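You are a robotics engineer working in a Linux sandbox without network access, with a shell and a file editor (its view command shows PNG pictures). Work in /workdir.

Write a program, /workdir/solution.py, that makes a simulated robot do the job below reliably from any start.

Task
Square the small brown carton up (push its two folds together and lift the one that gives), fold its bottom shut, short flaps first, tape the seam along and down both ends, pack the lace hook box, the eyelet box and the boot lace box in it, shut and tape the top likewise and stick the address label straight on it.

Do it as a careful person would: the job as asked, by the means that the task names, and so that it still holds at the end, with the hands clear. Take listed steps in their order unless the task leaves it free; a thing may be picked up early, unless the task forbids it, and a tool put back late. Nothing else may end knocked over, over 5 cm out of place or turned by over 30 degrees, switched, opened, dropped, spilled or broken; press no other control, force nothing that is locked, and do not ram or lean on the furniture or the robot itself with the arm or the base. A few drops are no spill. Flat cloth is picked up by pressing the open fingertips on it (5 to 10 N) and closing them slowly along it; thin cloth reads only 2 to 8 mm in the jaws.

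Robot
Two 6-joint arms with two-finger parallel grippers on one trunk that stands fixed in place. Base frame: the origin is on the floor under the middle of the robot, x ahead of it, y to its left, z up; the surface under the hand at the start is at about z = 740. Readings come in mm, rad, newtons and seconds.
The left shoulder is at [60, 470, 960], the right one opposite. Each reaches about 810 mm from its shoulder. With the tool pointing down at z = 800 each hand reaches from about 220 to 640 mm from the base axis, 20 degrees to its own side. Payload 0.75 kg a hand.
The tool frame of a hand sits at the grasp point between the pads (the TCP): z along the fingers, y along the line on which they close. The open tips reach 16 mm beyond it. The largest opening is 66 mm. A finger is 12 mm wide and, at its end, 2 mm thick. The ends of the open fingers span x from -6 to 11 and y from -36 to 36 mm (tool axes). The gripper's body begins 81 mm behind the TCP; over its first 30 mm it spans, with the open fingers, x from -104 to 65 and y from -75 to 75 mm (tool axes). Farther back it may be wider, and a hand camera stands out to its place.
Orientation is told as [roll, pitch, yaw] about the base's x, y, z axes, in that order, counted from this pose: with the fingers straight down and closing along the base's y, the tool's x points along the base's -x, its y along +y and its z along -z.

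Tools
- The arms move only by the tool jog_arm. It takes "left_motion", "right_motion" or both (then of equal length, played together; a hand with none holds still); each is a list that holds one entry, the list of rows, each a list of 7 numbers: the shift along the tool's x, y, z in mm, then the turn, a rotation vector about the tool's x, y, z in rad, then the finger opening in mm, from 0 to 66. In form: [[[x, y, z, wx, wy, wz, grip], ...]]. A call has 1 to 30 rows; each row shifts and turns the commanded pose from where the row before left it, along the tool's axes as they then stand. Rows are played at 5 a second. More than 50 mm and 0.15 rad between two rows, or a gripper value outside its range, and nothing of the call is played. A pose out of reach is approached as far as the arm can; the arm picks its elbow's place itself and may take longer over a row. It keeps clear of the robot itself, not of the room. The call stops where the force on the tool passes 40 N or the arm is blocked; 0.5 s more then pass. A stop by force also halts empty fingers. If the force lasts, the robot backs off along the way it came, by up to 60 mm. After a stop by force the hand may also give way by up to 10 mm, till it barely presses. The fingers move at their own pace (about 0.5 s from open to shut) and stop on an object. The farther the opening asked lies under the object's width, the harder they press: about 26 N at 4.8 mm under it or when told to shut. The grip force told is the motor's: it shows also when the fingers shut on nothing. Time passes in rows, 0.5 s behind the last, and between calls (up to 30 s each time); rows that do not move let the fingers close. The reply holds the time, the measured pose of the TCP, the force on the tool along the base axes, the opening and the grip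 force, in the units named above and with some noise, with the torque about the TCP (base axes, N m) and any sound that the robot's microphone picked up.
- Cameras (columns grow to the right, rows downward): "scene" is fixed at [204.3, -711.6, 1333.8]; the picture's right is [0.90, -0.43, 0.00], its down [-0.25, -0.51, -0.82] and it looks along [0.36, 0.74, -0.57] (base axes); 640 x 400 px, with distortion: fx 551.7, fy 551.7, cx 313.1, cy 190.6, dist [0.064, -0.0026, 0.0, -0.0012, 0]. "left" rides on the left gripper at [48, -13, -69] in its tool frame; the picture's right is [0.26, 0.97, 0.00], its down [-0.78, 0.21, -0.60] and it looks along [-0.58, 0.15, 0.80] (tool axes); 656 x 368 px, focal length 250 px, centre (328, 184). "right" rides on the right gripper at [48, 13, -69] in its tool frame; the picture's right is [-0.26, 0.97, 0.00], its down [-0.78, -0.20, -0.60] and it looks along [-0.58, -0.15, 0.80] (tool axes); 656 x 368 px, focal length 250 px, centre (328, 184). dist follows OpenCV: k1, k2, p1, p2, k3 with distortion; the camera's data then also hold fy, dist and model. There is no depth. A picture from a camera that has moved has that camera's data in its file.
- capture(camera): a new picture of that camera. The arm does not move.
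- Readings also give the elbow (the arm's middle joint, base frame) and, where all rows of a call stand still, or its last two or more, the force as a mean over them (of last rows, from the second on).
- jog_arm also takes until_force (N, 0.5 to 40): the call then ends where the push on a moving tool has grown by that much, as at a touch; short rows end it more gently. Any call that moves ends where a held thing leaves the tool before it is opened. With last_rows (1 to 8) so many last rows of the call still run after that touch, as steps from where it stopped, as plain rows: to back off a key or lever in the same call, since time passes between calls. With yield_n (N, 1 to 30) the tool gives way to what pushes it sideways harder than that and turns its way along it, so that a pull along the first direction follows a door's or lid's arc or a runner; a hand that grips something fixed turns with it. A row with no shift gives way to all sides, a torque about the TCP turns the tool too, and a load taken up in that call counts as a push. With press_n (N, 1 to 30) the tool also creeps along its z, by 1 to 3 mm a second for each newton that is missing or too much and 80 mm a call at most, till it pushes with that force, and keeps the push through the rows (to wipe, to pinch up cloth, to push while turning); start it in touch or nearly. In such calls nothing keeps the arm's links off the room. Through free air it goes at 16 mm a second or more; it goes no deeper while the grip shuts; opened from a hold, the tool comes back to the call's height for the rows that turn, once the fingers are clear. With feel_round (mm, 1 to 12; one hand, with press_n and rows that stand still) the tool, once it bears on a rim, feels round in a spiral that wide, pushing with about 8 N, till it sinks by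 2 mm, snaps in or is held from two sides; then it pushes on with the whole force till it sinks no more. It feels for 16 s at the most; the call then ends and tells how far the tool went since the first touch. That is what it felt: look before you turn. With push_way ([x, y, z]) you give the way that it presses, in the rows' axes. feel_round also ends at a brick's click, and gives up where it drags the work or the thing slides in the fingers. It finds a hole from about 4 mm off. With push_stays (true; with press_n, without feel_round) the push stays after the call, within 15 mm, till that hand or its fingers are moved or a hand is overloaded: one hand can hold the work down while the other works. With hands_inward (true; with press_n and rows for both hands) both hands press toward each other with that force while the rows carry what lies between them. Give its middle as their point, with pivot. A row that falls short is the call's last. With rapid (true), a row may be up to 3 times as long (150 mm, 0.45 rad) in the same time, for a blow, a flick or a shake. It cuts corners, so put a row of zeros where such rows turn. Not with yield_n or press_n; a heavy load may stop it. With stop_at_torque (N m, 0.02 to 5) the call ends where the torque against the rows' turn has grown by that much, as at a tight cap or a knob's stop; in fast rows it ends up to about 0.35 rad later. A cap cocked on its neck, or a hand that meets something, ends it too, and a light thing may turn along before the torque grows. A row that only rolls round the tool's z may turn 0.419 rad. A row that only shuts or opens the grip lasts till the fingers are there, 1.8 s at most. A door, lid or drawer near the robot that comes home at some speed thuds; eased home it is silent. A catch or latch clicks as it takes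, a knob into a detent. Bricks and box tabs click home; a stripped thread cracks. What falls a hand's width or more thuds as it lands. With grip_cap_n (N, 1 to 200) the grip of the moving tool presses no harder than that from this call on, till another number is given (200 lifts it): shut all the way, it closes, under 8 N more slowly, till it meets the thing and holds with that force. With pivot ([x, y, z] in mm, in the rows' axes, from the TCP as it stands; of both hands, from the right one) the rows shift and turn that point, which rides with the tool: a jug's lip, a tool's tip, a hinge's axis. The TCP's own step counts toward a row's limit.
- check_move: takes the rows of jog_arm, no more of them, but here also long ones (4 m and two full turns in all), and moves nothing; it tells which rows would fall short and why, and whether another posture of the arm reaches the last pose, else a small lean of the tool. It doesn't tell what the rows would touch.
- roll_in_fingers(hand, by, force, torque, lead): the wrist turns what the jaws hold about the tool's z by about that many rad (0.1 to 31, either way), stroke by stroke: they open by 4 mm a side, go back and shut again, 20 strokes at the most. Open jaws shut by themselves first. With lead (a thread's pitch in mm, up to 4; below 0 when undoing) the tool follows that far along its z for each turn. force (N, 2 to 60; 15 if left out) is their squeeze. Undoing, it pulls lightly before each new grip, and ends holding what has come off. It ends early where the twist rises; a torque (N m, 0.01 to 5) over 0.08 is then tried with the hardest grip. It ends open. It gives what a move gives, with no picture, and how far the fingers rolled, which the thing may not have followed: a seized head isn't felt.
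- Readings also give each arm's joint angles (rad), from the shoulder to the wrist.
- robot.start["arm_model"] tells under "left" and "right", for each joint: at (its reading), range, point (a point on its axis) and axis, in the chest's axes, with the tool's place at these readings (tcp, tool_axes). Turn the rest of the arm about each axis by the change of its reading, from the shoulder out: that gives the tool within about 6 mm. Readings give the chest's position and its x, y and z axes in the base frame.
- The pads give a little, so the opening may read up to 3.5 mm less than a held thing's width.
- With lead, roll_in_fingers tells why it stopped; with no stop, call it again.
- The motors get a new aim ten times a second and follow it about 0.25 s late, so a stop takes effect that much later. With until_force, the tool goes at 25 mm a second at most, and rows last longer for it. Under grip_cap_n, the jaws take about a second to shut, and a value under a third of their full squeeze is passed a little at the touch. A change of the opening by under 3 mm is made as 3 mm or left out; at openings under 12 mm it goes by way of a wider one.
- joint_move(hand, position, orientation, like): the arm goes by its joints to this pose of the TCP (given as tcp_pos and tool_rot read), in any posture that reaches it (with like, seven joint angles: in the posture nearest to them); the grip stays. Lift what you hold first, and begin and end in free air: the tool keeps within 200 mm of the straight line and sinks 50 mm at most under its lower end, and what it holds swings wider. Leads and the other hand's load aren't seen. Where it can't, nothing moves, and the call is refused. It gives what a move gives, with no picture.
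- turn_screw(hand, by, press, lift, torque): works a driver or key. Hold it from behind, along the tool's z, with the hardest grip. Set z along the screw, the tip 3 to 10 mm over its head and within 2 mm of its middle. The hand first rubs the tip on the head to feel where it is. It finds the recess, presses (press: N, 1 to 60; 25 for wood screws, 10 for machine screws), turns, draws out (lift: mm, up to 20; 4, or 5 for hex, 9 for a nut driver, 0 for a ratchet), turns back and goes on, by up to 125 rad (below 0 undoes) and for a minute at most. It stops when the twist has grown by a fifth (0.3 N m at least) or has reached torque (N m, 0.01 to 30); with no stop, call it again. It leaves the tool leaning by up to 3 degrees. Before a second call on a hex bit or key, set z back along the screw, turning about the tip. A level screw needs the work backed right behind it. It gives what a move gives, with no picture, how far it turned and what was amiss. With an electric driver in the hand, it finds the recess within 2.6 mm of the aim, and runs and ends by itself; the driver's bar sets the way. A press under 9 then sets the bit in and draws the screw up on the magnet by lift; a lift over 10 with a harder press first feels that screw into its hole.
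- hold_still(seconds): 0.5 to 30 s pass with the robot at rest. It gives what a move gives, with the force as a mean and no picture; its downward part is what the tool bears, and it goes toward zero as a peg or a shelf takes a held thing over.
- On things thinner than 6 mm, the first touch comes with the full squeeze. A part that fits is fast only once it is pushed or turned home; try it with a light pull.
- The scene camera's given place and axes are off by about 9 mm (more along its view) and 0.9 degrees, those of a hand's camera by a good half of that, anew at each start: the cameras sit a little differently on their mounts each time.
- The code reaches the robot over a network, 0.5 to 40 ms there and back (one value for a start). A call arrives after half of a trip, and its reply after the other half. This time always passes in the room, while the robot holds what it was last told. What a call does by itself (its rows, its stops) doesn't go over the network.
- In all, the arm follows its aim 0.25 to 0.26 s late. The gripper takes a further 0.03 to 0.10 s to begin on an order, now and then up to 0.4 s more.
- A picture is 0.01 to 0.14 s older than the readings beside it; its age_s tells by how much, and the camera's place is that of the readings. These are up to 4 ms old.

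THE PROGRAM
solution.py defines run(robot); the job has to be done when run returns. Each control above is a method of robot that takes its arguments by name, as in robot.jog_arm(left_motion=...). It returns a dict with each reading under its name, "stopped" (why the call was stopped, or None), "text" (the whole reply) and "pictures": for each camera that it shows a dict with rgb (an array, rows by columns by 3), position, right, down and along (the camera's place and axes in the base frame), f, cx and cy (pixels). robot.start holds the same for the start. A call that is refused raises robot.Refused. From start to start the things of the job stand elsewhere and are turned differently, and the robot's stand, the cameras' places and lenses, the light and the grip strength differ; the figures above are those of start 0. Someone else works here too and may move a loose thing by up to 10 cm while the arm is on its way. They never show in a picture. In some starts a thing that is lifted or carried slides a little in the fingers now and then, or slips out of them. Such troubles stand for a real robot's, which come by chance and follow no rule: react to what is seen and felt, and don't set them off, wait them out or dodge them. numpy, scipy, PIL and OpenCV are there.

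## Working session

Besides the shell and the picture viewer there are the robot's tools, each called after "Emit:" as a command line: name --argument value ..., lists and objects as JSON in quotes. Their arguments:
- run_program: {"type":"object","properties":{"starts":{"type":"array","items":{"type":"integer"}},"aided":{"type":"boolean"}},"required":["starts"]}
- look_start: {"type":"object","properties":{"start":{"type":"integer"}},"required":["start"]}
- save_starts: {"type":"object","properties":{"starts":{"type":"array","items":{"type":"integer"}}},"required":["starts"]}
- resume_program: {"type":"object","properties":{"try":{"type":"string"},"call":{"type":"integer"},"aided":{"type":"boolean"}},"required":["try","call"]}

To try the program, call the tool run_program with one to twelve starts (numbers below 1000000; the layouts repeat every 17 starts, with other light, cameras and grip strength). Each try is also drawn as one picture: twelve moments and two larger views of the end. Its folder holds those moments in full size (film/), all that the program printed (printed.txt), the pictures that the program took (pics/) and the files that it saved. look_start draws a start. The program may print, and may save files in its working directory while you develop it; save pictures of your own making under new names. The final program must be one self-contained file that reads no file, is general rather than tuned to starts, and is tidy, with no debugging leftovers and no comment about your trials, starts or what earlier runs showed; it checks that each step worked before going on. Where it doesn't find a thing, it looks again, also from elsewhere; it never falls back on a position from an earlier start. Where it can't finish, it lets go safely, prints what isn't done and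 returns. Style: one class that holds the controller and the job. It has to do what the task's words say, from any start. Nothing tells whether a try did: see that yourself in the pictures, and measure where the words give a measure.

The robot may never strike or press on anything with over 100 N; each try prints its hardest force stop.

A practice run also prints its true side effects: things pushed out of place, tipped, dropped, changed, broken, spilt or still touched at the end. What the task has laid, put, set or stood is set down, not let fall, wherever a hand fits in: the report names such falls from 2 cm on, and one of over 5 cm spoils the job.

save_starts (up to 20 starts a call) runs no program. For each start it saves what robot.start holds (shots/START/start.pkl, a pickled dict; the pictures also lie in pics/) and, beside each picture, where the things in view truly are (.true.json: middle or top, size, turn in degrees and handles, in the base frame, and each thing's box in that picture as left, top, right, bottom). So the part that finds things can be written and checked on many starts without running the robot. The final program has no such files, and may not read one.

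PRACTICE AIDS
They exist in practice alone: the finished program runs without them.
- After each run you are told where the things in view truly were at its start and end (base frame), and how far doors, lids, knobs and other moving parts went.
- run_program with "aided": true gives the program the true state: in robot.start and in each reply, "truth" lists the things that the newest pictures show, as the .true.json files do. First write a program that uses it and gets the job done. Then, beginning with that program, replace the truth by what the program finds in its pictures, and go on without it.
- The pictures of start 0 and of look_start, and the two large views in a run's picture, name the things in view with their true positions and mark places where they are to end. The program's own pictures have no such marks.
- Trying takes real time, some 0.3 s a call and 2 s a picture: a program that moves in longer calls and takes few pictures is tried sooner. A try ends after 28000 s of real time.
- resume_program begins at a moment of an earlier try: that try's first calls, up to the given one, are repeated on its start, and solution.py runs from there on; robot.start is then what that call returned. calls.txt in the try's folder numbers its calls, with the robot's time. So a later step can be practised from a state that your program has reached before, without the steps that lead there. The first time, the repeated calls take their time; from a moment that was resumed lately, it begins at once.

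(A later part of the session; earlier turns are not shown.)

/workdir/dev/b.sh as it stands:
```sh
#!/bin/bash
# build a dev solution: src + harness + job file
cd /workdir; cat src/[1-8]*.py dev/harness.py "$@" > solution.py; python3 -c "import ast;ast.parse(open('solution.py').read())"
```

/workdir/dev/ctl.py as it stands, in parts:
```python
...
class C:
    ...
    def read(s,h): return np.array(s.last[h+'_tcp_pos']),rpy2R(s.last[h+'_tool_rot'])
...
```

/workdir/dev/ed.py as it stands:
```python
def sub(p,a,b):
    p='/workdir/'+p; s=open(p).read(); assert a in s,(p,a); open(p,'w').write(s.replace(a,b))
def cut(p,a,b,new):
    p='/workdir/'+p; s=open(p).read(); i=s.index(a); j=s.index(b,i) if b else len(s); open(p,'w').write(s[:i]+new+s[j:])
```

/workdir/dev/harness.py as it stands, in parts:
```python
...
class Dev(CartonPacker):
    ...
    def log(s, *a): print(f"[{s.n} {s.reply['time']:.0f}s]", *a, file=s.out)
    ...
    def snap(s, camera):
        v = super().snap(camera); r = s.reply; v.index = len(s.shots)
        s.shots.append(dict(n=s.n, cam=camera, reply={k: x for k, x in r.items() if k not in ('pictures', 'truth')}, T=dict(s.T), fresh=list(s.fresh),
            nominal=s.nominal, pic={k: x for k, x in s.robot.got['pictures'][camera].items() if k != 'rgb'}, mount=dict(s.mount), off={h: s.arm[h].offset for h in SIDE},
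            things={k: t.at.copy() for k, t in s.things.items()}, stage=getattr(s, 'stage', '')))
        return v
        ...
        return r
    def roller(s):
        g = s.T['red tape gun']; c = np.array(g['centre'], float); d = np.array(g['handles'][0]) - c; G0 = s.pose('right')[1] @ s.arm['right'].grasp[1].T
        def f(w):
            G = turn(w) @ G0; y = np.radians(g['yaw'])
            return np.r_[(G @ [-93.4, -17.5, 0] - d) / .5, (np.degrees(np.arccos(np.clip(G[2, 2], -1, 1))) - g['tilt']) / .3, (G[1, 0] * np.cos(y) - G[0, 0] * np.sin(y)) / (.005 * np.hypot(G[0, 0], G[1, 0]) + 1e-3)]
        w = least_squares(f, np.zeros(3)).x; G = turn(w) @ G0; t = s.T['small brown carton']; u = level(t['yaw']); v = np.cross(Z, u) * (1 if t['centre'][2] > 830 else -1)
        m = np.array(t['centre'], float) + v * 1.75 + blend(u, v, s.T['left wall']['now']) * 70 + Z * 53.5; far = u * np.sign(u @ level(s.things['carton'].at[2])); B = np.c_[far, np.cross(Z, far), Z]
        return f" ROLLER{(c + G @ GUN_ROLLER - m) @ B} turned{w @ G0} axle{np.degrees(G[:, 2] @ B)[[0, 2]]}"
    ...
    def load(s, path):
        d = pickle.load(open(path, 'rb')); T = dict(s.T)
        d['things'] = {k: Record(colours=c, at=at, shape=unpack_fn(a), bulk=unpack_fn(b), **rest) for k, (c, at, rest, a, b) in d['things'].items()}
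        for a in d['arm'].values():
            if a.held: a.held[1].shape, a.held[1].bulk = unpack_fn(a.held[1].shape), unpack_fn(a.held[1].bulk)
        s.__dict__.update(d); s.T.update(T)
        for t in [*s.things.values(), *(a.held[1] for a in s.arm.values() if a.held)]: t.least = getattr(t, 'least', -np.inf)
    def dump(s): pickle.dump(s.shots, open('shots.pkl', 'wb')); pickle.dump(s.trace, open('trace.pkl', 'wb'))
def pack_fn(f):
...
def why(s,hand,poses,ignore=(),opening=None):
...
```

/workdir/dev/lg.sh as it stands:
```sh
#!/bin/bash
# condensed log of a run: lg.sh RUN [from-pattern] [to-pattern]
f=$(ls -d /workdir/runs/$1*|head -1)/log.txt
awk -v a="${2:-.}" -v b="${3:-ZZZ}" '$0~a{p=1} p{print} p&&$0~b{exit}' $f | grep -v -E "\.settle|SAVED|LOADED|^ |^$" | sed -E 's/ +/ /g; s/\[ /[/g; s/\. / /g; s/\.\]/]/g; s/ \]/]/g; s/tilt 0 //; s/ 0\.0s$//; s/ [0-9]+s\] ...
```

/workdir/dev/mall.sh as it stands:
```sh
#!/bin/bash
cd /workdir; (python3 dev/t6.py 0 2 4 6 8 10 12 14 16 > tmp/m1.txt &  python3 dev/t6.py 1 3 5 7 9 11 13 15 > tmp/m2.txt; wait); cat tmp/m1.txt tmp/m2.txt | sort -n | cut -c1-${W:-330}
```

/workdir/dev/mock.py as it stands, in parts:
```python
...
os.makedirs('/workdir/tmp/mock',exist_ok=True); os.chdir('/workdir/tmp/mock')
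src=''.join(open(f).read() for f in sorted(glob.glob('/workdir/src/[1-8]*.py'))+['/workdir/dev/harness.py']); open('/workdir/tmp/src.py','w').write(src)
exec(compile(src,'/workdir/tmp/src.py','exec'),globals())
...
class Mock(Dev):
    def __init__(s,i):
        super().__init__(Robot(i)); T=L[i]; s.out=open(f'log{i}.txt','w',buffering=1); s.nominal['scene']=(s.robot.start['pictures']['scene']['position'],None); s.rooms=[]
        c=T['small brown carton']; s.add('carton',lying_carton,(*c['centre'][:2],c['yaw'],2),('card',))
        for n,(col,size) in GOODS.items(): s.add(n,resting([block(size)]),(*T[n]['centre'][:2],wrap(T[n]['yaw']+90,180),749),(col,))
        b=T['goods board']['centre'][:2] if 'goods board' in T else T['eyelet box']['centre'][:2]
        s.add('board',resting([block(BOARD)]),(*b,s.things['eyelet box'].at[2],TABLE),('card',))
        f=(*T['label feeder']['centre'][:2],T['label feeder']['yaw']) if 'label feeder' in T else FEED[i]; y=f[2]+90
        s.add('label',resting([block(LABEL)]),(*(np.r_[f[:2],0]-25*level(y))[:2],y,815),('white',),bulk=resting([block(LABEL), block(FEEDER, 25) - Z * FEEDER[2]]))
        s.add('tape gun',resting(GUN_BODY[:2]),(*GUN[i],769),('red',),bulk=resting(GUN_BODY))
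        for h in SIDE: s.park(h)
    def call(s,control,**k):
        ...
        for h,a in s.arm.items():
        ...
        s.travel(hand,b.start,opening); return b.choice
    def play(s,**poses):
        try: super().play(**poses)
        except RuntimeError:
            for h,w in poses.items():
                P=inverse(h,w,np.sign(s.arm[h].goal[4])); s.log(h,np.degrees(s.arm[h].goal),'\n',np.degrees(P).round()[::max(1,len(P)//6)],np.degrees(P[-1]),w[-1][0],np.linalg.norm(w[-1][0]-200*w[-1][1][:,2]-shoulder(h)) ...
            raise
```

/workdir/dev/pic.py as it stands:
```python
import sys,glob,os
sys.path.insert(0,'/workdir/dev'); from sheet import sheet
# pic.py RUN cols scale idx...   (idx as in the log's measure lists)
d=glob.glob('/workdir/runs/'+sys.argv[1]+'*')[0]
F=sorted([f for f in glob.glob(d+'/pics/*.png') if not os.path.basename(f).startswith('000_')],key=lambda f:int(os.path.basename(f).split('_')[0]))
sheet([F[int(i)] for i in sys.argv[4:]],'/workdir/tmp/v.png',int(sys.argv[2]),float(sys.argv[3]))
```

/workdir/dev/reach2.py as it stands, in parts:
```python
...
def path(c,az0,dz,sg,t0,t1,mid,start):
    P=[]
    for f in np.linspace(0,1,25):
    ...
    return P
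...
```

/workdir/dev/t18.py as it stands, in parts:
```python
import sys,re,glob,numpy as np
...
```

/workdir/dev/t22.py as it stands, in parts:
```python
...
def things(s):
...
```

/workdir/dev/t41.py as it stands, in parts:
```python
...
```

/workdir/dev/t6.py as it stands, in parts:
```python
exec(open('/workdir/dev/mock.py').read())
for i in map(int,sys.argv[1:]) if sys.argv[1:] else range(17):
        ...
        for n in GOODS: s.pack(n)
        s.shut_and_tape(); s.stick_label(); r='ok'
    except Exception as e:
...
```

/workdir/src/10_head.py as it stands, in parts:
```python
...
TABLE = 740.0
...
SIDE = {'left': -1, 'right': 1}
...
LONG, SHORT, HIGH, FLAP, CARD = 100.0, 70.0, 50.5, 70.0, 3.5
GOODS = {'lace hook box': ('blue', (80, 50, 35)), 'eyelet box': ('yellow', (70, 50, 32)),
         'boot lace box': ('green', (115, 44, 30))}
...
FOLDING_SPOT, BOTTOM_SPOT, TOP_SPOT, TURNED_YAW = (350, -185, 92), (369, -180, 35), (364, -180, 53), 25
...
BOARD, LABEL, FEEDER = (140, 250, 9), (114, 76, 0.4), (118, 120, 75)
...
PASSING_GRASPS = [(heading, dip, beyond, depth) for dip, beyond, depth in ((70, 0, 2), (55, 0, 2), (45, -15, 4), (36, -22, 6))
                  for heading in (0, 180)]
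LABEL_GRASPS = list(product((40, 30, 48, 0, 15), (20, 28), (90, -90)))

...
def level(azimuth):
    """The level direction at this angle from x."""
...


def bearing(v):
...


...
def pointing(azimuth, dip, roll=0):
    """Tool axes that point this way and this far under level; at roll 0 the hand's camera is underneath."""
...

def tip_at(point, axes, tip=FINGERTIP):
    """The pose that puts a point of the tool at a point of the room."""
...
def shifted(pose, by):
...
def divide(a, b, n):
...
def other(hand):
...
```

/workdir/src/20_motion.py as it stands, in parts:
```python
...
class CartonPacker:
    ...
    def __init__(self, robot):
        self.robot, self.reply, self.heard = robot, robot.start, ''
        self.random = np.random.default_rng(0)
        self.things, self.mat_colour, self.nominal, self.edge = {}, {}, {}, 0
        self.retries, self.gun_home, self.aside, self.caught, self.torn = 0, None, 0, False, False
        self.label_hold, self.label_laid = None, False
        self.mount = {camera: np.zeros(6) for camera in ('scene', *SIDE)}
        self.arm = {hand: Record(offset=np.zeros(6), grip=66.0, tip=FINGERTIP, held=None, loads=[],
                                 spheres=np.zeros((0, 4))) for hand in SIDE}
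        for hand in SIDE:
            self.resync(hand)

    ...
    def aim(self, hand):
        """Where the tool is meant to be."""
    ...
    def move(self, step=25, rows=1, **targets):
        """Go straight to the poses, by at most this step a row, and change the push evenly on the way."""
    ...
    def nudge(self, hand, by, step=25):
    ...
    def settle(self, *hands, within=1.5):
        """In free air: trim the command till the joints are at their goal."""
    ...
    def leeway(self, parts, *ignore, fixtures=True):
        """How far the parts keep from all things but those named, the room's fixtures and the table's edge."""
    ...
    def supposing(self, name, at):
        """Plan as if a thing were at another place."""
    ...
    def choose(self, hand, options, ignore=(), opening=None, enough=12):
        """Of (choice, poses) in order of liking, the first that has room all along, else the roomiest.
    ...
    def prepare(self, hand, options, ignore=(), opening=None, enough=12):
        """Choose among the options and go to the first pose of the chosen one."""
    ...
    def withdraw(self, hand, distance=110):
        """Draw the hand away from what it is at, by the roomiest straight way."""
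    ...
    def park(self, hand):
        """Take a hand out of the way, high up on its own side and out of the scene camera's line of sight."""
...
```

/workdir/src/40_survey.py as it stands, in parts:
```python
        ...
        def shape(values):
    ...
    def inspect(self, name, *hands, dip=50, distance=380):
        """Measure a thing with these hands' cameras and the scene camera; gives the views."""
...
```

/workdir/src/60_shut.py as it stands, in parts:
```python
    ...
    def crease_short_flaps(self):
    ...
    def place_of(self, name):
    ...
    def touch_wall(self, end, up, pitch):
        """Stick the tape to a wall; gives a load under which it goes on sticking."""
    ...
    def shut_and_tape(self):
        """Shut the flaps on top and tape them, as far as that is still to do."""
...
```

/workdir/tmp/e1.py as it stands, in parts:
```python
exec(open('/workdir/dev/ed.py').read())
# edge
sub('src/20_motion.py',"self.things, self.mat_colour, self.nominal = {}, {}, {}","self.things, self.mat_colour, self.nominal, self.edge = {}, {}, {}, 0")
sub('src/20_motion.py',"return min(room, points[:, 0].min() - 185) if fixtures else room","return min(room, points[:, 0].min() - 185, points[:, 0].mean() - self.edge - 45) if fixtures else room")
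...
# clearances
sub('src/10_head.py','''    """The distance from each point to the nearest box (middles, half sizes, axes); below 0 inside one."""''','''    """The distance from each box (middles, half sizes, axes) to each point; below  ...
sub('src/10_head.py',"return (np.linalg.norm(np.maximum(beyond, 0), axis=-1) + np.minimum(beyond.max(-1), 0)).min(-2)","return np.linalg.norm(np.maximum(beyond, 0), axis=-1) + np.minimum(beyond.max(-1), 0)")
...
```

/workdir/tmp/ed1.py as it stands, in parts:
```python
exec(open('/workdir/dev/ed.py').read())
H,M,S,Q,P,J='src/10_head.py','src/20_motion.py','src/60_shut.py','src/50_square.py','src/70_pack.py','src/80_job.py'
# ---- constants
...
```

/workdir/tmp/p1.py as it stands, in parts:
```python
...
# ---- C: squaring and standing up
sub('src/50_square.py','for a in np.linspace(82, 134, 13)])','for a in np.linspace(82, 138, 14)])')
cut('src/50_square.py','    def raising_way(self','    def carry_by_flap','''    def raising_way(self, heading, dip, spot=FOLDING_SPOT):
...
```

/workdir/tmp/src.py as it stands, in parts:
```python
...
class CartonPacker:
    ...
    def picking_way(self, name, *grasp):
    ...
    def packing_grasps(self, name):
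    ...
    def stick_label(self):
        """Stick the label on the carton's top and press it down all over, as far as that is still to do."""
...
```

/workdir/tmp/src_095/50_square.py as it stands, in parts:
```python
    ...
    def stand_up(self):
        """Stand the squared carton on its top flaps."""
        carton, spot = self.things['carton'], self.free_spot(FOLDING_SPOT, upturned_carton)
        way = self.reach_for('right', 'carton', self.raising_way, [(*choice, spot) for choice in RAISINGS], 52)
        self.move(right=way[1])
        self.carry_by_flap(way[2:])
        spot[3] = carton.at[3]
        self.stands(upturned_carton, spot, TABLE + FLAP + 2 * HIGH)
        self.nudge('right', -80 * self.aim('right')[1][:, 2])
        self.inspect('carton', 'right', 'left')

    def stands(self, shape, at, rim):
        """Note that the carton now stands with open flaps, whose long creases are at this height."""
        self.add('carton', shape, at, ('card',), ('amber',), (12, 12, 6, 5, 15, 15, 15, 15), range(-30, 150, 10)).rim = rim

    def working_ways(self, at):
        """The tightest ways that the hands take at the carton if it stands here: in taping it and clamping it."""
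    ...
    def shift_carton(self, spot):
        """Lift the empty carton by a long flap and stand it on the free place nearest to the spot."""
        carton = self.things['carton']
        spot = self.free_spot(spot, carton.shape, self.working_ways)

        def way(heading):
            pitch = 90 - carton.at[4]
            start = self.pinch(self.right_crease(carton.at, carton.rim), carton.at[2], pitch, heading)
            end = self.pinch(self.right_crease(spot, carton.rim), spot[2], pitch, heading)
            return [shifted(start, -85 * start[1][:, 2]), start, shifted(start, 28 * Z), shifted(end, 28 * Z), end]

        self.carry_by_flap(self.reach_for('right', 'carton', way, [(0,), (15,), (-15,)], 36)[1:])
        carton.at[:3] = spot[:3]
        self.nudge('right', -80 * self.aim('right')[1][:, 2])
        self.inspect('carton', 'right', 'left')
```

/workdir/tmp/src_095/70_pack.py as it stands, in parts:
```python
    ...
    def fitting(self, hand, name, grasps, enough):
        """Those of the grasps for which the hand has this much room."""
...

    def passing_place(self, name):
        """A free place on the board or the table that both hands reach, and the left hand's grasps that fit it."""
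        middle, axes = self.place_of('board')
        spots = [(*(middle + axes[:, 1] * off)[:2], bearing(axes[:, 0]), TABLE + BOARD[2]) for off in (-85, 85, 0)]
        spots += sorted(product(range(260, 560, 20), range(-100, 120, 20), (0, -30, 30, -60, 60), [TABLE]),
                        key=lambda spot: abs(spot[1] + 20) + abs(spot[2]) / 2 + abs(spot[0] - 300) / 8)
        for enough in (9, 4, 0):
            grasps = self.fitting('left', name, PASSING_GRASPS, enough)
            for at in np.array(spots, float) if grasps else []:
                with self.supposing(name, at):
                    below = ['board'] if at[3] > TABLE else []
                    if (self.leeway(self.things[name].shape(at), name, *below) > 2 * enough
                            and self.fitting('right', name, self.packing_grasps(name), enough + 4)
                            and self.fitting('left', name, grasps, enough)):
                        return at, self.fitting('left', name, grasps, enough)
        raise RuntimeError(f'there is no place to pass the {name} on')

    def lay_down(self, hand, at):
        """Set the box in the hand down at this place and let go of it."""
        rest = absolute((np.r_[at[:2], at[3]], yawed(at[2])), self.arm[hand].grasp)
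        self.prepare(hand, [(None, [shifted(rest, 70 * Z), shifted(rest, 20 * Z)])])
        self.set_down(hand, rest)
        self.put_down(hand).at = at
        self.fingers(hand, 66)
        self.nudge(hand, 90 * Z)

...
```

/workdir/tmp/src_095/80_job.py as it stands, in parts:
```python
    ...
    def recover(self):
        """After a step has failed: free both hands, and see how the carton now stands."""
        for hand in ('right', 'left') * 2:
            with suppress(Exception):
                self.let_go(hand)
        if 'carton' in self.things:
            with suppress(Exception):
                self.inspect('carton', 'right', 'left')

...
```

```bash
cd /workdir; cat > tmp/e2.py <<'E'
exec(open('/workdir/dev/ed.py').read())
sub('src/20_motion.py',"        self.label_hold, self.label_laid = None, False\n","        self.spot, self.label_hold, self.label_laid = None, None, False\n")
sub('src/50_square.py',"range(-30, 150, 10)).rim = rim\n","range(-30, 150, 10)).rim = rim\n        self.spot = None\n")
sub('src/50_square.py',"""        carton.at[:3] = spot[:3]
        self.nudge('right', -80 * self.aim('right')[1][:, 2])
        self.inspect('carton', 'right', 'left')
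""",'''        carton.at[:3] = self.spot = spot[:3]
        self.nudge('right', -80 * self.aim('right')[1][:, 2])
        self.inspect('carton', 'right', 'left')

    def push_back(self, wall):
        """If the carton has strayed from its spot toward a wall's side (right, far, left, near), push it back by that wall."""
        carton, inward = self.things['carton'], level(self.spot[2] + 90 + 90 * wall)
        stray = (self.spot[:2] - carton.at[:2]) @ inward[:2]
        if stray < 16:
            return
        goal = np.r_[carton.at[:2] + stray * inward[:2], self.spot[2]]

        def pose(at, gap, dip, roll):
            heading, half = at[2] + 90 + 90 * wall, (SHORT, LONG)[wall % 2] + CARD + gap
            return tip_at(np.r_[at[:2], carton.rim - 60] - half * level(heading), pointing(heading, dip, roll))

        def way(*stance):
            return [shifted(pose(carton.at, 26, *stance), 130 * Z), pose(carton.at, 26, *stance), pose(goal, 3, *stance)]

        ways = [(stance, way(*stance)) for stance in product((45, 58, 68, 32), (0, 180))]
        hand = max(SIDE, key=lambda hand: self.choose(hand, ways, ['carton'], 66).room)
        _, before, end = way(*self.prepare(hand, ways, ['carton'], 66))
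        self.move(**{hand: before})
        self.settle(hand)
        self.move(6, **{hand: end})
        carton.at[:3] = goal
        self.nudge(hand, -22 * inward)
        self.withdraw(hand)
        self.inspect('carton', hand, other(hand))
''')
sub('src/80_job.py','''free both hands, and see how the carton now stands."""''','''free both hands, see how the carton now stands, and put it right."""''')
sub('src/80_job.py',"""                self.inspect('carton', 'right', 'left')

""","""                self.inspect('carton', 'right', 'left')
        if self.spot is not None and not (self.label_hold or self.arm['right'].held or self.arm['left'].held):
            for wall in (3, 0, 2, 1):
                with suppress(Exception):
                    self.push_back(wall)

""")
sub('dev/harness.py',"        s.__dict__.update(d); s.T.update(T)\n","        s.__dict__.update(d); s.T.update(T)\n        if 'spot' not in d and hasattr(s.things['carton'], 'rim'): s.spot = np.array(TOP_SPOT if s.things['carton'].rim < 880 else (385, -150, 37), float)\n")
sub('dev/harness.py',"    def roller(s):","""    def touch_wall(s, end, *a):
        if type(s) is Dev: s.stage0, s.stage = s.stage, 'wall%d' % end; s.snap('right'); end > 0 and s.snap('scene'); s.stage = s.stage0
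        return super().touch_wall(end, *a)
    def roller(s):""")
sub('dev/mock.py',"        for h in SIDE: s.park(h)","        s.edge={12:285,4:185,5:175,10:185,15:240}.get(i,232)\n        for h in SIDE: s.park(h)")
sub('dev/t6.py',"        s.shut_and_tape(); s.stick_label()","        s.crease_short_flaps(); s.shut_and_tape(); s.stick_label()")
E
python3 tmp/e2.py; dev/mall.sh
```

```text
0 ok drag[-45. -27.] B[10. 30.  4.] U[ 389. -150.   25.] T[0. 0. 0.] 1099s cpu13
1 ok drag[-12.   3.] B[10.  0.  0.] U[ 399. -180.   25.] T[0. 0. 0.] 1083s cpu11
2 ok drag[ -7. -18.] B[ 10. -10.   0.] U[ 379. -190.   25.] T[0. 0. 0.] 1072s cpu11
3 ok drag[-25.  37.] B[ 10. -10.   0.] U[ 379. -190.   25.] T[0. 0. 0.] 1159s cpu12
4 ok drag[-11.   1.] B[ 10. -10.   0.] U[ 379. -230.   25.] T[0. 0. 0.] 1147s cpu20
5 ok drag[-0. -1.] B[ 10. -10.   0.] U[ 389. -210.   25.] T[0. 0. 0.] 1040s cpu13
6 ok drag[-6. 27.] B[ 10. -10.   0.] U[ 379. -190.   25.] T[0. 0. 0.] 1112s cpu10
7 ok drag[-10. -30.] B[10.  0.  0.] U[ 399. -180.   25.] T[0. 0. 0.] 1148s cpu12
8 ok drag[ 0. -1.] B[ 10. -10.   0.] U[ 399. -190.   25.] T[0. 0. 0.] 1138s cpu12
9 ok drag[-18.  20.] B[ 10. -10.   0.] U[ 379. -190.   25.] T[0. 0. 0.] 1137s cpu13
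10 ok drag[ 20. -17.] B[ 10. -10.   0.] turn_over:r5(tape gun#12/s30@3/40) U[ 379. -210.   25.] T[0. 0. 0.] 1066s cpu28
11 ok drag[-3.  9.] B[20. 20.  4.] U[ 389. -140.   25.] T[0. 0. 0.] 1148s cpu14
12 there is no place to pass the lace hook box on @pack>pass_on>passing_place drag[-38. -11.] B[ 10. -10.   0.] U[ 379. -190.   25.] T[0. 0. 0.] 555s cpu9
13 ok drag[-10. -33.] B[10.  0.  0.] U[ 399. -180.   25.] T[0. 0. 0.] 1086s cpu15
14 ok drag[-0. -1.] B[ 10. -10.   0.] U[ 369. -220.   25.] T[0. 0. 0.] 1103s cpu23
15 ok drag[-52.  53.] B[ 10. -10.   0.] U[ 379. -190.   25.] T[0. 0. 0.] 1156s cpu14
16 ok drag[-52.  21.] B[ 10. -20.   0.] U[ 369. -200.   25.] T[ 30. -20.  -8.] lay_down:l5(boot lace box#18/s94@2/4) 1066s cpu19
```

```bash
cd /workdir; cat > dev/t44.py <<'E'
exec(open('/workdir/dev/mock.py').read())
from collections import Counter
s=Mock(12); s.load(sorted(glob.glob('/workdir/tmp/ck/'+sys.argv[1]+'*'))[0]); s.edge=285; s.call('hold_still')
for k,t in s.things.items(): print(k,t.at[:4])
name='lace hook box'
print([ (g,round(s.choose('right',[(None,s.picking_way(name,*g))],(name,*SIDE),66).room),why(s,'right',s.picking_way(name,*g),(name,*SIDE),66)) for g in s.packing_grasps(name)])
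print('left',[ (g,round(max(-99,s.choose('left',[(None,s.picking_way(name,*g))],(name,*SIDE),66).room))) for g in PASSING_GRASPS])
res=[]
for at in np.array(list(product(range(300,600,20),range(-120,160,20),(0,-30,30,-60,60,90),[TABLE])),float):
    with s.supposing(name,at):
        s.edge=0; lw=s.leeway(s.things[name].shape(at),name)
        if lw<0: continue
        r=max(s.choose('right',[(None,s.picking_way(name,*g))],(name,*SIDE),66).room for g in s.packing_grasps(name))
        if r<-5: continue
        l=[round(max(-99,s.choose('left',[(None,s.picking_way(name,*g))],(name,*SIDE),66).room)) for g in PASSING_GRASPS]
        res.append((at[:3].tolist(),round(lw),round(r),l))
for r in sorted(res,key=lambda r:-min(r[1]/2,r[2]-4,max(r[3])))[:14]: print(r)
E
grep "SAVED.*shift2" runs/095_start165/log.txt; python3 dev/t44.py $(grep "SAVED.*shift2" runs/095_start165/log.txt | sed 's/.*ck\///; s/_shift2.*//')
```

```text
[393 856s] SAVED /workdir/tmp/ck/855.9_3768_-6894_shift2 call 393
carton [ 362.4 -176.9   53.4   92.4]
lace hook box [395.1 218.1  -0.3 749. ]
eyelet box [395.3 132.7   0.7 749. ]
boot lace box [395.6  47.4   0.  749. ]
board [394.6 133.1   0.9 740. ]
label [572.7 122.7   0.4 815. ]
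tape gun [ 508.9 -527.     1.6  769. ]Traceback (most recent call last):
  File "/workdir/dev/t44.py", line 6, in <module>
    print([ (g,round(s.choose('right',[(None,s.picking_way(name,*g))],(name,*SIDE),66).room),why(s,'right',s.picking_way(name,*g),(name,*SIDE),66)) for g in s.packing_grasps(name)])
               ~~~~~^^^^^^^^^^^^^^^^^^^^^^^^^^^^^^^^^^^^^^^^^^^^^^^^^^^^^^^^^^^^^^^^^^^^^^^^
OverflowError: cannot convert float infinity to integer
```

```bash
cd /workdir; sed -i "s/(g,round(s.choose('right',\[(None,s.picking_way(name,\*g))\],(name,\*SIDE),66).room),/(g,max(-99,s.choose('right',[(None,s.picking_way(name,*g))],(name,*SIDE),66).room),/" dev/t44.py; python3 dev/t44.py 855.9_3768 | tail -16
```

```text
[((0, 66, 20, -4), -99, 'far@0/6'), ((180, 66, 20, -4), -99, 'far@0/6')]
left [((0, 70, 0, 2), 13), ((180, 70, 0, 2), 13), ((0, 55, 0, 2), 12), ((180, 55, 0, 2), 7), ((0, 45, -15, 4), 11), ((180, 45, -15, 4), -99), ((0, 36, -22, 6), 10), ((180, 36, -22, 6), -99)]
([300.0, 0.0, 0.0], 0, 10, [15, -9, 15, -99, -11, -99, -35, -99])
([300.0, 0.0, 30.0], 0, 14, [15, 0, 15, 3, -9, -4, -23, -21])
([300.0, 40.0, -60.0], 0, 4, [-2, -99, -22, -99, 5, -99, 5, -99])
([300.0, 80.0, 90.0], 0, 12, [-4, 4, -16, 1, -99, 5, -99, 3])
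([300.0, 100.0, -60.0], 0, 13, [6, -99, -16, -99, 5, -99, 5, -99])
([300.0, 100.0, 60.0], 0, 12, [-1, 5, -2, 6, 5, -4, -99, -12])
([300.0, 100.0, 90.0], 0, 11, [6, 6, -5, 6, -99, 5, -99, 3])
([300.0, 120.0, 30.0], 0, 12, [7, 9, 7, 11, -9, -4, -23, -12])
([300.0, 120.0, 60.0], 0, 10, [6, 6, 6, 6, 5, -4, 5, -12])
([300.0, 120.0, 90.0], 0, 11, [6, 6, 4, 6, -99, 5, -99, 5])
([300.0, 140.0, 60.0], 0, 5, [6, 6, 6, 6, 5, -4, 5, -10])
([480.0, 0.0, 0.0], 0, 13, [9, -99, -9, -99, -22, -99, -23, -99])
([500.0, -20.0, 90.0], 9, 5, [-99, -99, -99, -1, -99, -12, -99, -17])
([300.0, -20.0, 0.0], 2, 2, [3, -16, 15, -99, -11, -99, -35, -99])
```

```bash
cd /workdir; cat > tmp/e3.py <<'E'
exec(open('/workdir/dev/ed.py').read())
cut('src/70_pack.py','    def passing_place(self, name):','    def lay_down','''    def passing_place(self, name):
        """A free place that both hands reach, and the left hand's grasps that fit it.

        It is on the board if that can be, else on the table, else on top of another of the goods.
        """
        middle, axes = self.place_of('board')
        spots = [((*(middle + axes[:, 1] * off)[:2], bearing(axes[:, 0]), TABLE + BOARD[2]), 'board') for off in (-85, 85, 0)]
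        flat = product(range(260, 560, 20), range(-100, 120, 20), (0, -30, 30, -60, 60), [TABLE])
        spots += [(at, name) for at in sorted(flat, key=lambda at: abs(at[1] + 20) + abs(at[2]) / 2 + abs(at[0] - 300) / 8)]
        spots += [(self.things[base].at + [0, 0, 0, GOODS[base][1][2]], base) for base in GOODS
                  if base != name and base in self.things]
        for enough in (9, 4, 0):
            grasps = self.fitting('left', name, PASSING_GRASPS, enough)
            for at, base in spots if grasps else []:
                at = np.array(at, float)
                with self.supposing(name, at):
                    if (self.leeway(self.things[name].shape(at), name, base) > 2 * enough
                            and self.fitting('right', name, self.packing_grasps(name), enough + 4)
                            and self.fitting('left', name, grasps, enough)):
                        return at, self.fitting('left', name, grasps, enough)
        raise RuntimeError(f'there is no place to pass the {name} on')

''')
sub('dev/mock.py',"    def play(s,**poses):","    def lay_down(s,h,at): s.rooms.append(f'P{at.round()}'); super().lay_down(h,at)\n    def play(s,**poses):")
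E
python3 tmp/e3.py; dev/mall.sh | sed 's/drag.*T\[/T[/'
```

```text
0 ok T[0. 0. 0.] P[300.   0.   0. 740.] P[300.   0.   0. 740.] P[300.   0.   0. 740.] 1099s cpu13
1 ok T[0. 0. 0.] P[300.   0.   0. 740.] P[300.   0.   0. 740.] P[300.   0.   0. 740.] 1083s cpu11
2 ok T[0. 0. 0.] P[300.   0.   0. 740.] P[300.   0.   0. 740.] P[300.   0.   0. 740.] 1072s cpu10
3 ok T[0. 0. 0.] P[300.   0.   0. 740.] P[300.   0.   0. 740.] P[300.   0.   0. 740.] 1159s cpu11
4 ok T[0. 0. 0.] P[297.  14.  -7. 749.] P[297.  14.  -7. 749.] 1147s cpu18
5 ok T[0. 0. 0.] P[327.  33.   4. 779.] P[480.   0.   0. 740.] 1035s cpu11
6 ok T[0. 0. 0.] P[300.   0.   0. 740.] P[300.   0.   0. 740.] P[300.   0.   0. 740.] 1112s cpu10
7 ok T[0. 0. 0.] P[300.   0.   0. 740.] P[300.   0.   0. 740.] P[300.   0.   0. 740.] 1148s cpu12
8 ok T[0. 0. 0.] P[300.   0.   0. 740.] P[300.   0.   0. 740.] P[300.   0.   0. 740.] 1138s cpu11
9 ok T[0. 0. 0.] P[300.   0.   0. 740.] P[300.   0.   0. 740.] P[300.   0.   0. 740.] 1137s cpu12
10 ok T[0. 0. 0.] P[460.  40.  60. 740.] P[480.   0.   0. 740.] 1066s cpu26
11 ok T[0. 0. 0.] P[300.   0.   0. 740.] P[300.   0.   0. 740.] P[300.   0.   0. 740.] 1148s cpu13
12 there is no place to pass the boot lace box on @pack>pass_on>passing_place T[0. 0. 0.] P[393.  49.   0. 779.] P[393.  49.   0. 779.] 676s cpu10
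13 ok T[0. 0. 0.] P[300.   0.   0. 740.] P[480.   0.   0. 740.] P[300. -20.   0. 740.] 1086s cpu14
14 ok T[0. 0. 0.] P[329.  21.   1. 749.] P[329.  21.   1. 749.] 1103s cpu20
15 ok T[0. 0. 0.] P[320.   0.   0. 740.] P[320.   0.   0. 740.] P[320.  20.   0. 740.] 1156s cpu13
16 ok T[ 30. -20.  -8.] P[376.  51.  13. 781.] P[376.  53.  13. 749.] 1065s cpu15
```

```bash
cd /workdir; cat > tmp/e3.py <<'E'
exec(open('/workdir/dev/ed.py').read())
cut('src/70_pack.py','    def passing_place(self, name):','        for enough in (9, 4, 0):','''    def passing_place(self, name):
        """A free place that both hands reach, and the left hand's grasps that fit it.

        It is on the table or the board if that can be, else on top of another of the goods.
        """
        (middle, axes), spots = self.place_of('board'), []
        for x, y, yaw in PASSING_SPOTS:
            on_board = (np.abs(([x, y, 0] - middle) @ axes) < np.divide(BOARD, 2) - 22)[:2].all()
            spots.append(((x, y, yaw, TABLE + BOARD[2] * on_board), 'board' if on_board else name))
        spots += [(self.things[base].at + [0, 0, 0, GOODS[base][1][2]], base) for base in GOODS
                  if base != name and base in self.things]
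''')
sub('src/10_head.py',"LABEL_GRASPS =","""PASSING_SPOTS = sorted(product(range(260, 560, 20), range(-100, 120, 20), (0, -30, 30, -60, 60)),
                       key=lambda spot: abs(spot[0] - 300) / 8 + abs(spot[1] + 20) + abs(spot[2]) / 2)
LABEL_GRASPS =""")
E
python3 tmp/e3.py; dev/mall.sh | sed 's/drag.*T\[/T[/'
```

```text
0 ok T[0. 0. 0.] P[300.   0.   0. 740.] P[300.   0.   0. 740.] P[300.   0.   0. 740.] 1099s cpu11
1 ok T[0. 0. 0.] P[300.   0.   0. 740.] P[300.   0.   0. 740.] P[300.   0.   0. 740.] 1083s cpu9
2 ok T[0. 0. 0.] P[300.   0.   0. 740.] P[300.   0.   0. 740.] P[300.   0.   0. 740.] 1072s cpu9
3 ok T[0. 0. 0.] P[300.   0.   0. 740.] P[300.   0.   0. 740.] P[300.   0.   0. 740.] 1159s cpu11
4 ok T[0. 0. 0.] P[300.   0.   0. 749.] P[300.   0.   0. 749.] 1148s cpu18
5 ok T[0. 0. 0.] P[327.  33.   4. 779.] P[480.   0.   0. 740.] 1035s cpu11
6 ok T[0. 0. 0.] P[300.   0.   0. 740.] P[300.   0.   0. 740.] P[300.   0.   0. 740.] 1112s cpu8
7 ok T[0. 0. 0.] P[300.   0.   0. 740.] P[300.   0.   0. 740.] P[300.   0.   0. 740.] 1148s cpu11
8 ok T[0. 0. 0.] P[300.   0.   0. 740.] P[300.   0.   0. 740.] P[300.   0.   0. 740.] 1138s cpu10
9 ok T[0. 0. 0.] P[300.   0.   0. 740.] P[300.   0.   0. 740.] P[300.   0.   0. 740.] 1137s cpu11
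10 ok T[0. 0. 0.] P[460.  40.  60. 740.] P[480.   0.   0. 740.] 1066s cpu24
11 ok T[0. 0. 0.] P[300.   0.   0. 740.] P[300.   0.   0. 740.] P[300.   0.   0. 740.] 1148s cpu12
12 ok T[0. 0. 0.] P[393.  49.   0. 779.] P[393.  49.   0. 779.] P[360.  40.   0. 749.] 1075s cpu11
13 ok T[0. 0. 0.] P[300.   0.   0. 740.] P[480.   0.   0. 740.] P[300.  80.   0. 749.] 1080s cpu13
14 ok T[0. 0. 0.] P[300.  20.   0. 749.] P[300.  20.   0. 749.] 1104s cpu20
15 ok T[0. 0. 0.] P[320.   0.   0. 740.] P[320.   0.   0. 740.] P[320.  20.   0. 740.] 1156s cpu12
16 ok T[ 30. -20.  -8.] P[376.  51.  13. 781.] P[360. -20.   0. 749.] 1064s cpu16
```

```bash
cd /workdir; grep "SAVED.*pack2" runs/095_start153/log.txt; cat > dev/j5.py <<'E'
exec_j3 = None
def key(r): return '%.1f_%.0f_%.0f' % (r['time'], r['left_tcp_pos'][0] * 10, r['right_tcp_pos'][1] * 10)
def job(s):
    f = min(glob.glob('/workdir/tmp/ck/*.pkl'), key=lambda f: np.abs(np.array(os.path.basename(f).split('_')[:3], float) - np.array(key(s.robot.start).split('_'), float)) @ [1, 1, 1] - os.path.getmtime(f) * 1e-7)
    s.load(f); s.log('LOADED', f); s.stage='crease2'; s.log('===== crease2')
    s.crease_short_flaps()
    home = s.spot.copy()
    for spot in (home + [30, -25, -6], home):
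        s.spot = spot; s.log('===== push', spot)
        for wall in (3, 0, 2, 1):
            try: s.push_back(wall)
            except RuntimeError as e: s.log('TROUBLE push', wall, e)
    s.stage='tape2'; s.log('===== tape2'); s.shut_and_tape()
E
dev/b.sh dev/j5.py
```

```text
[692 1474s] SAVED /workdir/tmp/ck/1473.7_3732_-1640_pack2 call 692
```

Emit:
resume_program --try "095_start153" --call 692 --aided true

```text
start 153: the program ran to its end; ended at 1820 s after 165 calls; force stops 0; side effects: none; picture: runs/096_start153/film.png
truly, at the start (base frame, mm): small brown carton middle [475.0, -49.0, 742.0], turned -81.0 degrees; lace hook box middle [338.0, 154.0, 766.0], turned 86.0 degrees; small brown carton inside top [431.0, -57.0, 813.0], turned -81.0 degrees; eyelet box middle [344.0, 241.0, 765.0], turned 86.0 degrees; boot lace box middle [351.0, 325.0, 764.0], turned 86.0 degrees; address label middle [514.0, 203.0, 815.0], turned -82.0 degrees; goods board middle [344.0, 239.0, 744.0], turned 86.0 degrees; small brown carton left bottom flap middle [389.0, -33.0, 748.0], turned to 0.0 degrees (shut 90.0, open 0.0); small brown carton front bottom flap middle [390.0, -63.0, 742.0], turned to 0.0 degrees (shut 90.0, open 0.0); label feeder middle [539.0, 206.0, 777.0], turned -82.0 degrees; small brown carton back bottom flap middle [413.0, -202.0, 751.0], turned to 0.0 degrees (shut 90.0, open 0.0); small brown carton left wall middle [470.0, -20.0, 748.0], turned to 2.0 degrees (shut 90.0, open 0.0); small brown carton right bottom flap middle [421.0, -231.0, 744.0], turned to -0.0 degrees (shut 90.0, open 0.0); small brown carton back wall middle [498.0, -187.0, 751.0], turned to 178.0 degrees (shut 90.0, open 0.0);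 small brown carton left top flap middle [552.0, -6.0, 748.0], turned to 0.0 degrees (shut 90.0, open 0.0); small brown carton right wall middle [503.0, -217.0, 744.0], turned to 2.0 degrees (shut 90.0, open 0.0)
truly, at the end (base frame, mm): small brown carton middle [326.0, -127.0, 792.0], turned 52.0 degrees; address label middle [514.0, 203.0, 815.0], turned -82.0 degrees; orange t-shirt middle [456.0, -848.0, 784.0], its own corners (two of the hem, then the upper outer ends) [[550.0, -839.0, 744.0], [446.0, -867.0, 742.0], [537.0, -719.0, 752.0], [525.0, -907.0, 741.0]], the middle of its top edge [346.0, -815.0, 744.0], 12% lying open; edge fence middle [543.0, 602.0, 769.0], turned -180.0 degrees; striker plate middle [543.0, 664.0, 765.0], turned -180.0 degrees; goods board middle [344.0, 239.0, 744.0], turned 86.0 degrees; plate board middle [543.0, 668.0, 750.0], turned -90.0 degrees
truly, parts that move: small brown carton left bottom flap turns from 90 (shut) to 0 (open) degrees: 0 at the start, 0 to 152.6 on the way, 89.7 at the end; small brown carton front bottom flap turns from 90 (shut) to 0 (open) degrees: 0 at the start, 0 to 90.4 on the way, 90 at the end; small brown carton back bottom flap turns from 90 (shut) to 0 (open) degrees: 0 at the start, -12.8 to 90.6 on the way, 90 at the end; small brown carton left wall turns from 90 (shut) to 0 (open) degrees: 2 at the start, 2 to 135 on the way, 87.5 at the end; small brown carton right bottom flap turns from 90 (shut) to 0 (open) degrees: -0 at the start, -0 to 154.9 on the way, 89.7 at the end; small brown carton back wall turns from 90 (shut) to 0 (open) degrees: 178 at the start, 45 to 178 on the way, 92.5 at the end; small brown carton left top flap turns from 90 (shut) to 0 (open) degrees: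 0 at the start, 0 to 152.5 on the way, 93.4 at the end; small brown carton right wall turns from 90 (shut) to 0 (open) degrees: 2 at the start, 2 to 135 on the way, 87.5 at the end
```

```bash
cd /workdir; python3 dev/t41.py 096; W=250 dev/lg.sh 096_start153 "===== crease2" "===== tape2" | grep -v "^\[[0-9]*\] !! capture" | sed -E 's/from \[[^]]*\]//; s/\{leftB: 90, frontB: 90, backB: 90, rightB: 90/{/; s/tilt 90 W [0-9.]*//; s/crease_short_flap/csf/; s/tip\[[^]]*\]//' | cut -c1-150 | head -70; python3 dev/t18.py 096
```

```text
[692] ===== crease2
[692] choose right 1 room 68 [44 25 81 16 46 -109]
[694] .csf:1410 R  m[-2.4 -0.3 -1.7] F[2 3 4] 
[696] .csf:1414 R  m[1.3 3.4 5.2] F[11 12 -0] w11.0 g0.0 TRUE [374 -173.8 792] 53.0  {, rightT: 14}
[697] .csf:1414 R  m[1.4 3.6 5.7] F[11 12 0] TRUE [366.7 -183.8 792] 54.0  {, rightT: 22}
[698] .csf:1414 R  m[2.8 2.7 5.3] F[-7 -8 4] w35.1 g0.1 TRUE [364 -187.8 792] 53.0  {, rightT: 30}
[699] .csf:1414 R  m[2.8 3.4 6.5] F[-7 -9 3] TRUE [363 -188.8 792] 53.0  {, rightT: 37}
[700] .csf:1414 R  m[2.4 3.5 8.4] F[-7 -6 6] TRUE [359 -193.8 792] 53.0  {, rightT: 49}
[701] .csf:1414 R  m[-0.2 2.3 2.8] F[0 1 8] TRUE [359 -193.8 792] 53.0  {, rightT: 140}
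[702] .fingers:513 R  m[0.1 2.6 1.1] F[-1 -1 6] w22.6 g15.8 TRUE [370 -179.8 792] 53.0  {, rightT: 147}
[703] .wait 66.1 22.3 15.8 TRUE [370 -179.8 792] 53.0  {, rightT: 147}
[704] .fingers:513 R  m[-0.6 1.9 -1.1] F[-5 -7 4] TRUE [370 -179.8 792] 53.0  {, rightT: 128}
[705] .csf:1418 R  m[-0.9 1.8 -0.8] F[-1 -0 -7] TRUE [370 -179.8 792] 53.0  {, rightT: 89}
[706] .csf:1419 R  m[0.6 0 -0.3] F[-0 -0 -7] 
[710] measure carton [0, 1]  to [364.5 -179.9 52 92.1 1.5 90 2.1 13.6] sup 0.76 sh 0.85 TRUE [370 -179.8 792] 53.0  {, rightT: 89}
[710] choose right 1 room 66 [42 9 105 2 97 -98]
[713] .csf:1410 R  m[-1.8 1.2 -1] F[2 0 5] 
[716] .csf:1414 R  m[0.4 -1.6 2.2] F[-11 -11 1] TRUE [375 -173.8 792] 53.0  {, leftT: 14, rightT: 89}
[717] .csf:1414 R  m[-0 -1.3 1.5] F[-11 -13 1] w20.3 g0.2 TRUE [384.7 -159.8 792] 54.0  {, leftT: 21, rightT: 89}
[718] .csf:1414 R  m[-0.3 -0.3 2] F[8 8 1] TRUE [388.7 -153.8 792] 54.0  {, leftT: 27, rightT: 89}
[719] .csf:1414 R  m[0.7 0.5 4.5] F[7 8 4] TRUE [389.7 -152.8 792] 54.0  {, leftT: 32, rightT: 89}
[720] .csf:1414 R  m[2.8 1.5 7.5] F[4 5 8] w65.0 g0.0 TRUE [394.7 -146.8 792] 54.0  {, leftT: 39, rightT: 89}
[721] .csf:1414 R  m[4.6 3.1 4.9] F[4 4 9] TRUE [394.7 -146.8 792] 54.0  {, leftT: 145, rightT: 89}
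[722] .fingers:513 R  m[2 0.9 2] F[-1 -0 6] w19.7 g2.0 TRUE [380 -166.8 792] 53.0  {, leftT: 151, rightT: 89}
[723] .wait 66.1 19.4 1.0 TRUE [380 -166.8 792] 53.0  {, leftT: 152, rightT: 89}
[724] .fingers:513 R  m[1.5 0 0.6] F[2 2 4] TRUE [380 -166.8 792] 53.0  {, leftT: 129, rightT: 89}
[725] .csf:1418 R  m[1.7 -0.8 0.9] F[-2 -0 -8] TRUE [379 -166.8 792] 53.0  {, leftT: 92, rightT: 89}
[726] .csf:1419 R  m[1.1 -1.9 1.3] F[-1 0 -6] 
[733] measure carton [2, 3, 4]  to [375.2 -167.9 52.6 92.8 2.3 90 0.5 90] sup 0.82 sh 0.92 TRUE [379 -166.8 792] 53.0  {, leftT: 92, rightT: 89}
[733] ===== push [394 -205 47]
[733] choose right (45, 0) room 27 [76 29 86 -41 88 123]
[735] .push_back:1334 R  m[-2.1 0.8 0.1] F[-1 -1 4] 
[737] .push_back:1336 R  m[-1.7 0.8 -1.4] F[0 9 -6] TRUE [411.2 -191.8 792] 48.0  {, leftT: 92, rightT: 89}
[738] .push_back:1338 R  m[0.8 -0.6 -0.4] F[-4 -14 3] 
[746] measure carton [5, 6, 7]  to [405.8 -193.5 47.3 92.9 2.4 90 0.3 90] sup 0.80 sh 0.92 TRUE [411.2 -191.8 792] 48.0  {, leftT: 92, rightT: 89}
[746] WHY [far@0/9, far@0/9, far@0/9, far@0/9, far@0/9, far@0/9, far@0/9, far@0/9]
[746] choose left None room -inf 0.0
[746] TROUBLE push 1 there is no room for the left hand
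[746] ===== push [364 -180 53]
[746] choose right (58, 0) room 24 [15 36 66 27 95 -124]
[749] .push_back:1334 R  m[-1.6 1.9 -1.3] F[2 0 4] 
[753] .push_back:1336 R  m[5.7 -1.9 2.6] F[18 4 -4] TRUE [384.3 -168.8 792] 52.0  {, leftT: 92, rightT: 89}
[754] .push_back:1338 R  m[2.3 0.8 3] F[-14 -5 2] 
[762] measure carton [8, 9, 10]  to [379.9 -168.9 51.8 92.3 1.8 90 0.8 90] sup 0.86 sh 0.92 TRUE [384.3 -168.8 792] 52.0  {, leftT: 92, rightT: 89}
[762] WHY [far@0/9, far@0/9, far@0/9, far@0/9, far@0/9, far@0/9, far@0/9, far@0/9]
[762] choose left None room -inf 0.0
[762] TROUBLE push 1 there is no room for the left hand
[762] ===== tape2
153 795 d0
153 796 d1 [2 d0] r 1/-46 r 4/-10 r rrr r rr r [-5 d-0] -5/-18 r -6/-16 r -7/-47 S
```

```bash
cd /workdir; tail -2 runs/096_start153/log.txt | cut -c1-200; ls -la --time-style=full-iso runs/096_start153 | head -12; ps aux --sort=-%cpu | head -4 | cut -c1-150; python3 dev/pic.py 096_start153 2 1.0 $(python3 -c "
import pickle;S=pickle.load(open('runs/096_start153/shots.pkl','rb'));print(*[i for i,x in enumerate(S) if x['stage'].startswith('wall')])")
```

```text
[857 1820s]   measure carton [19, 20, 21] from [ 377.1 -171.1   52.8   89.    90.    90.    90.    90. ] to [ 378.2 -167.3   52.4   90.7   90.    90.    90.    90. ] sup 0.73 sh 0.97 TRUE [ 384.4 -168
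[857 1820s] END real 786
total 1784
drwxr-xr-x   4 agent agent    4096 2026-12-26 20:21:38.059847762 +0000 .
drwxr-xr-x 176 agent agent    4096 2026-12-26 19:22:25.735697931 +0000 ..
-rw-r--r--   1 agent agent   17454 1970-01-01 00:00:00.000000000 +0000 calls.txt
drwxr-xr-x   2 agent agent    4096 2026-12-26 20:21:38.031847761 +0000 film
-rw-r--r--   1 agent agent 1442318 1970-01-01 00:00:00.000000000 +0000 film.png
-rw-r--r--   1 agent agent   23590 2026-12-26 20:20:29.127844854 +0000 log.txt
drwxr-xr-x   2 agent agent    4096 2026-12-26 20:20:28.532488434 +0000 pics
-rw-r--r--   1 agent agent       0 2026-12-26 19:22:26.064819161 +0000 printed.txt
-rw-r--r--   1 agent agent  125237 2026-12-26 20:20:29.131844855 +0000 shots.pkl
-rw-r--r--   1 agent agent  119325 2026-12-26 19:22:25.740017928 +0000 solution.py
-rw-r--r--   1 agent agent   65312 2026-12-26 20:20:29.135619985 +0000 trace.pkl
USER       PID %CPU %MEM    VSZ   RSS TTY      STAT START   TIME COMMAND
root         1  0.4  0.3  69248 16120 ?        S<Ll 05:08   3:56 /process_api --firecracker-init --addr 0.0.0.0:2024 --max-ws-buffer-size 32768 --bloc
root     19342  0.2  0.0      0     0 ?        I    20:09   0:01 [kdamond.0]
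```

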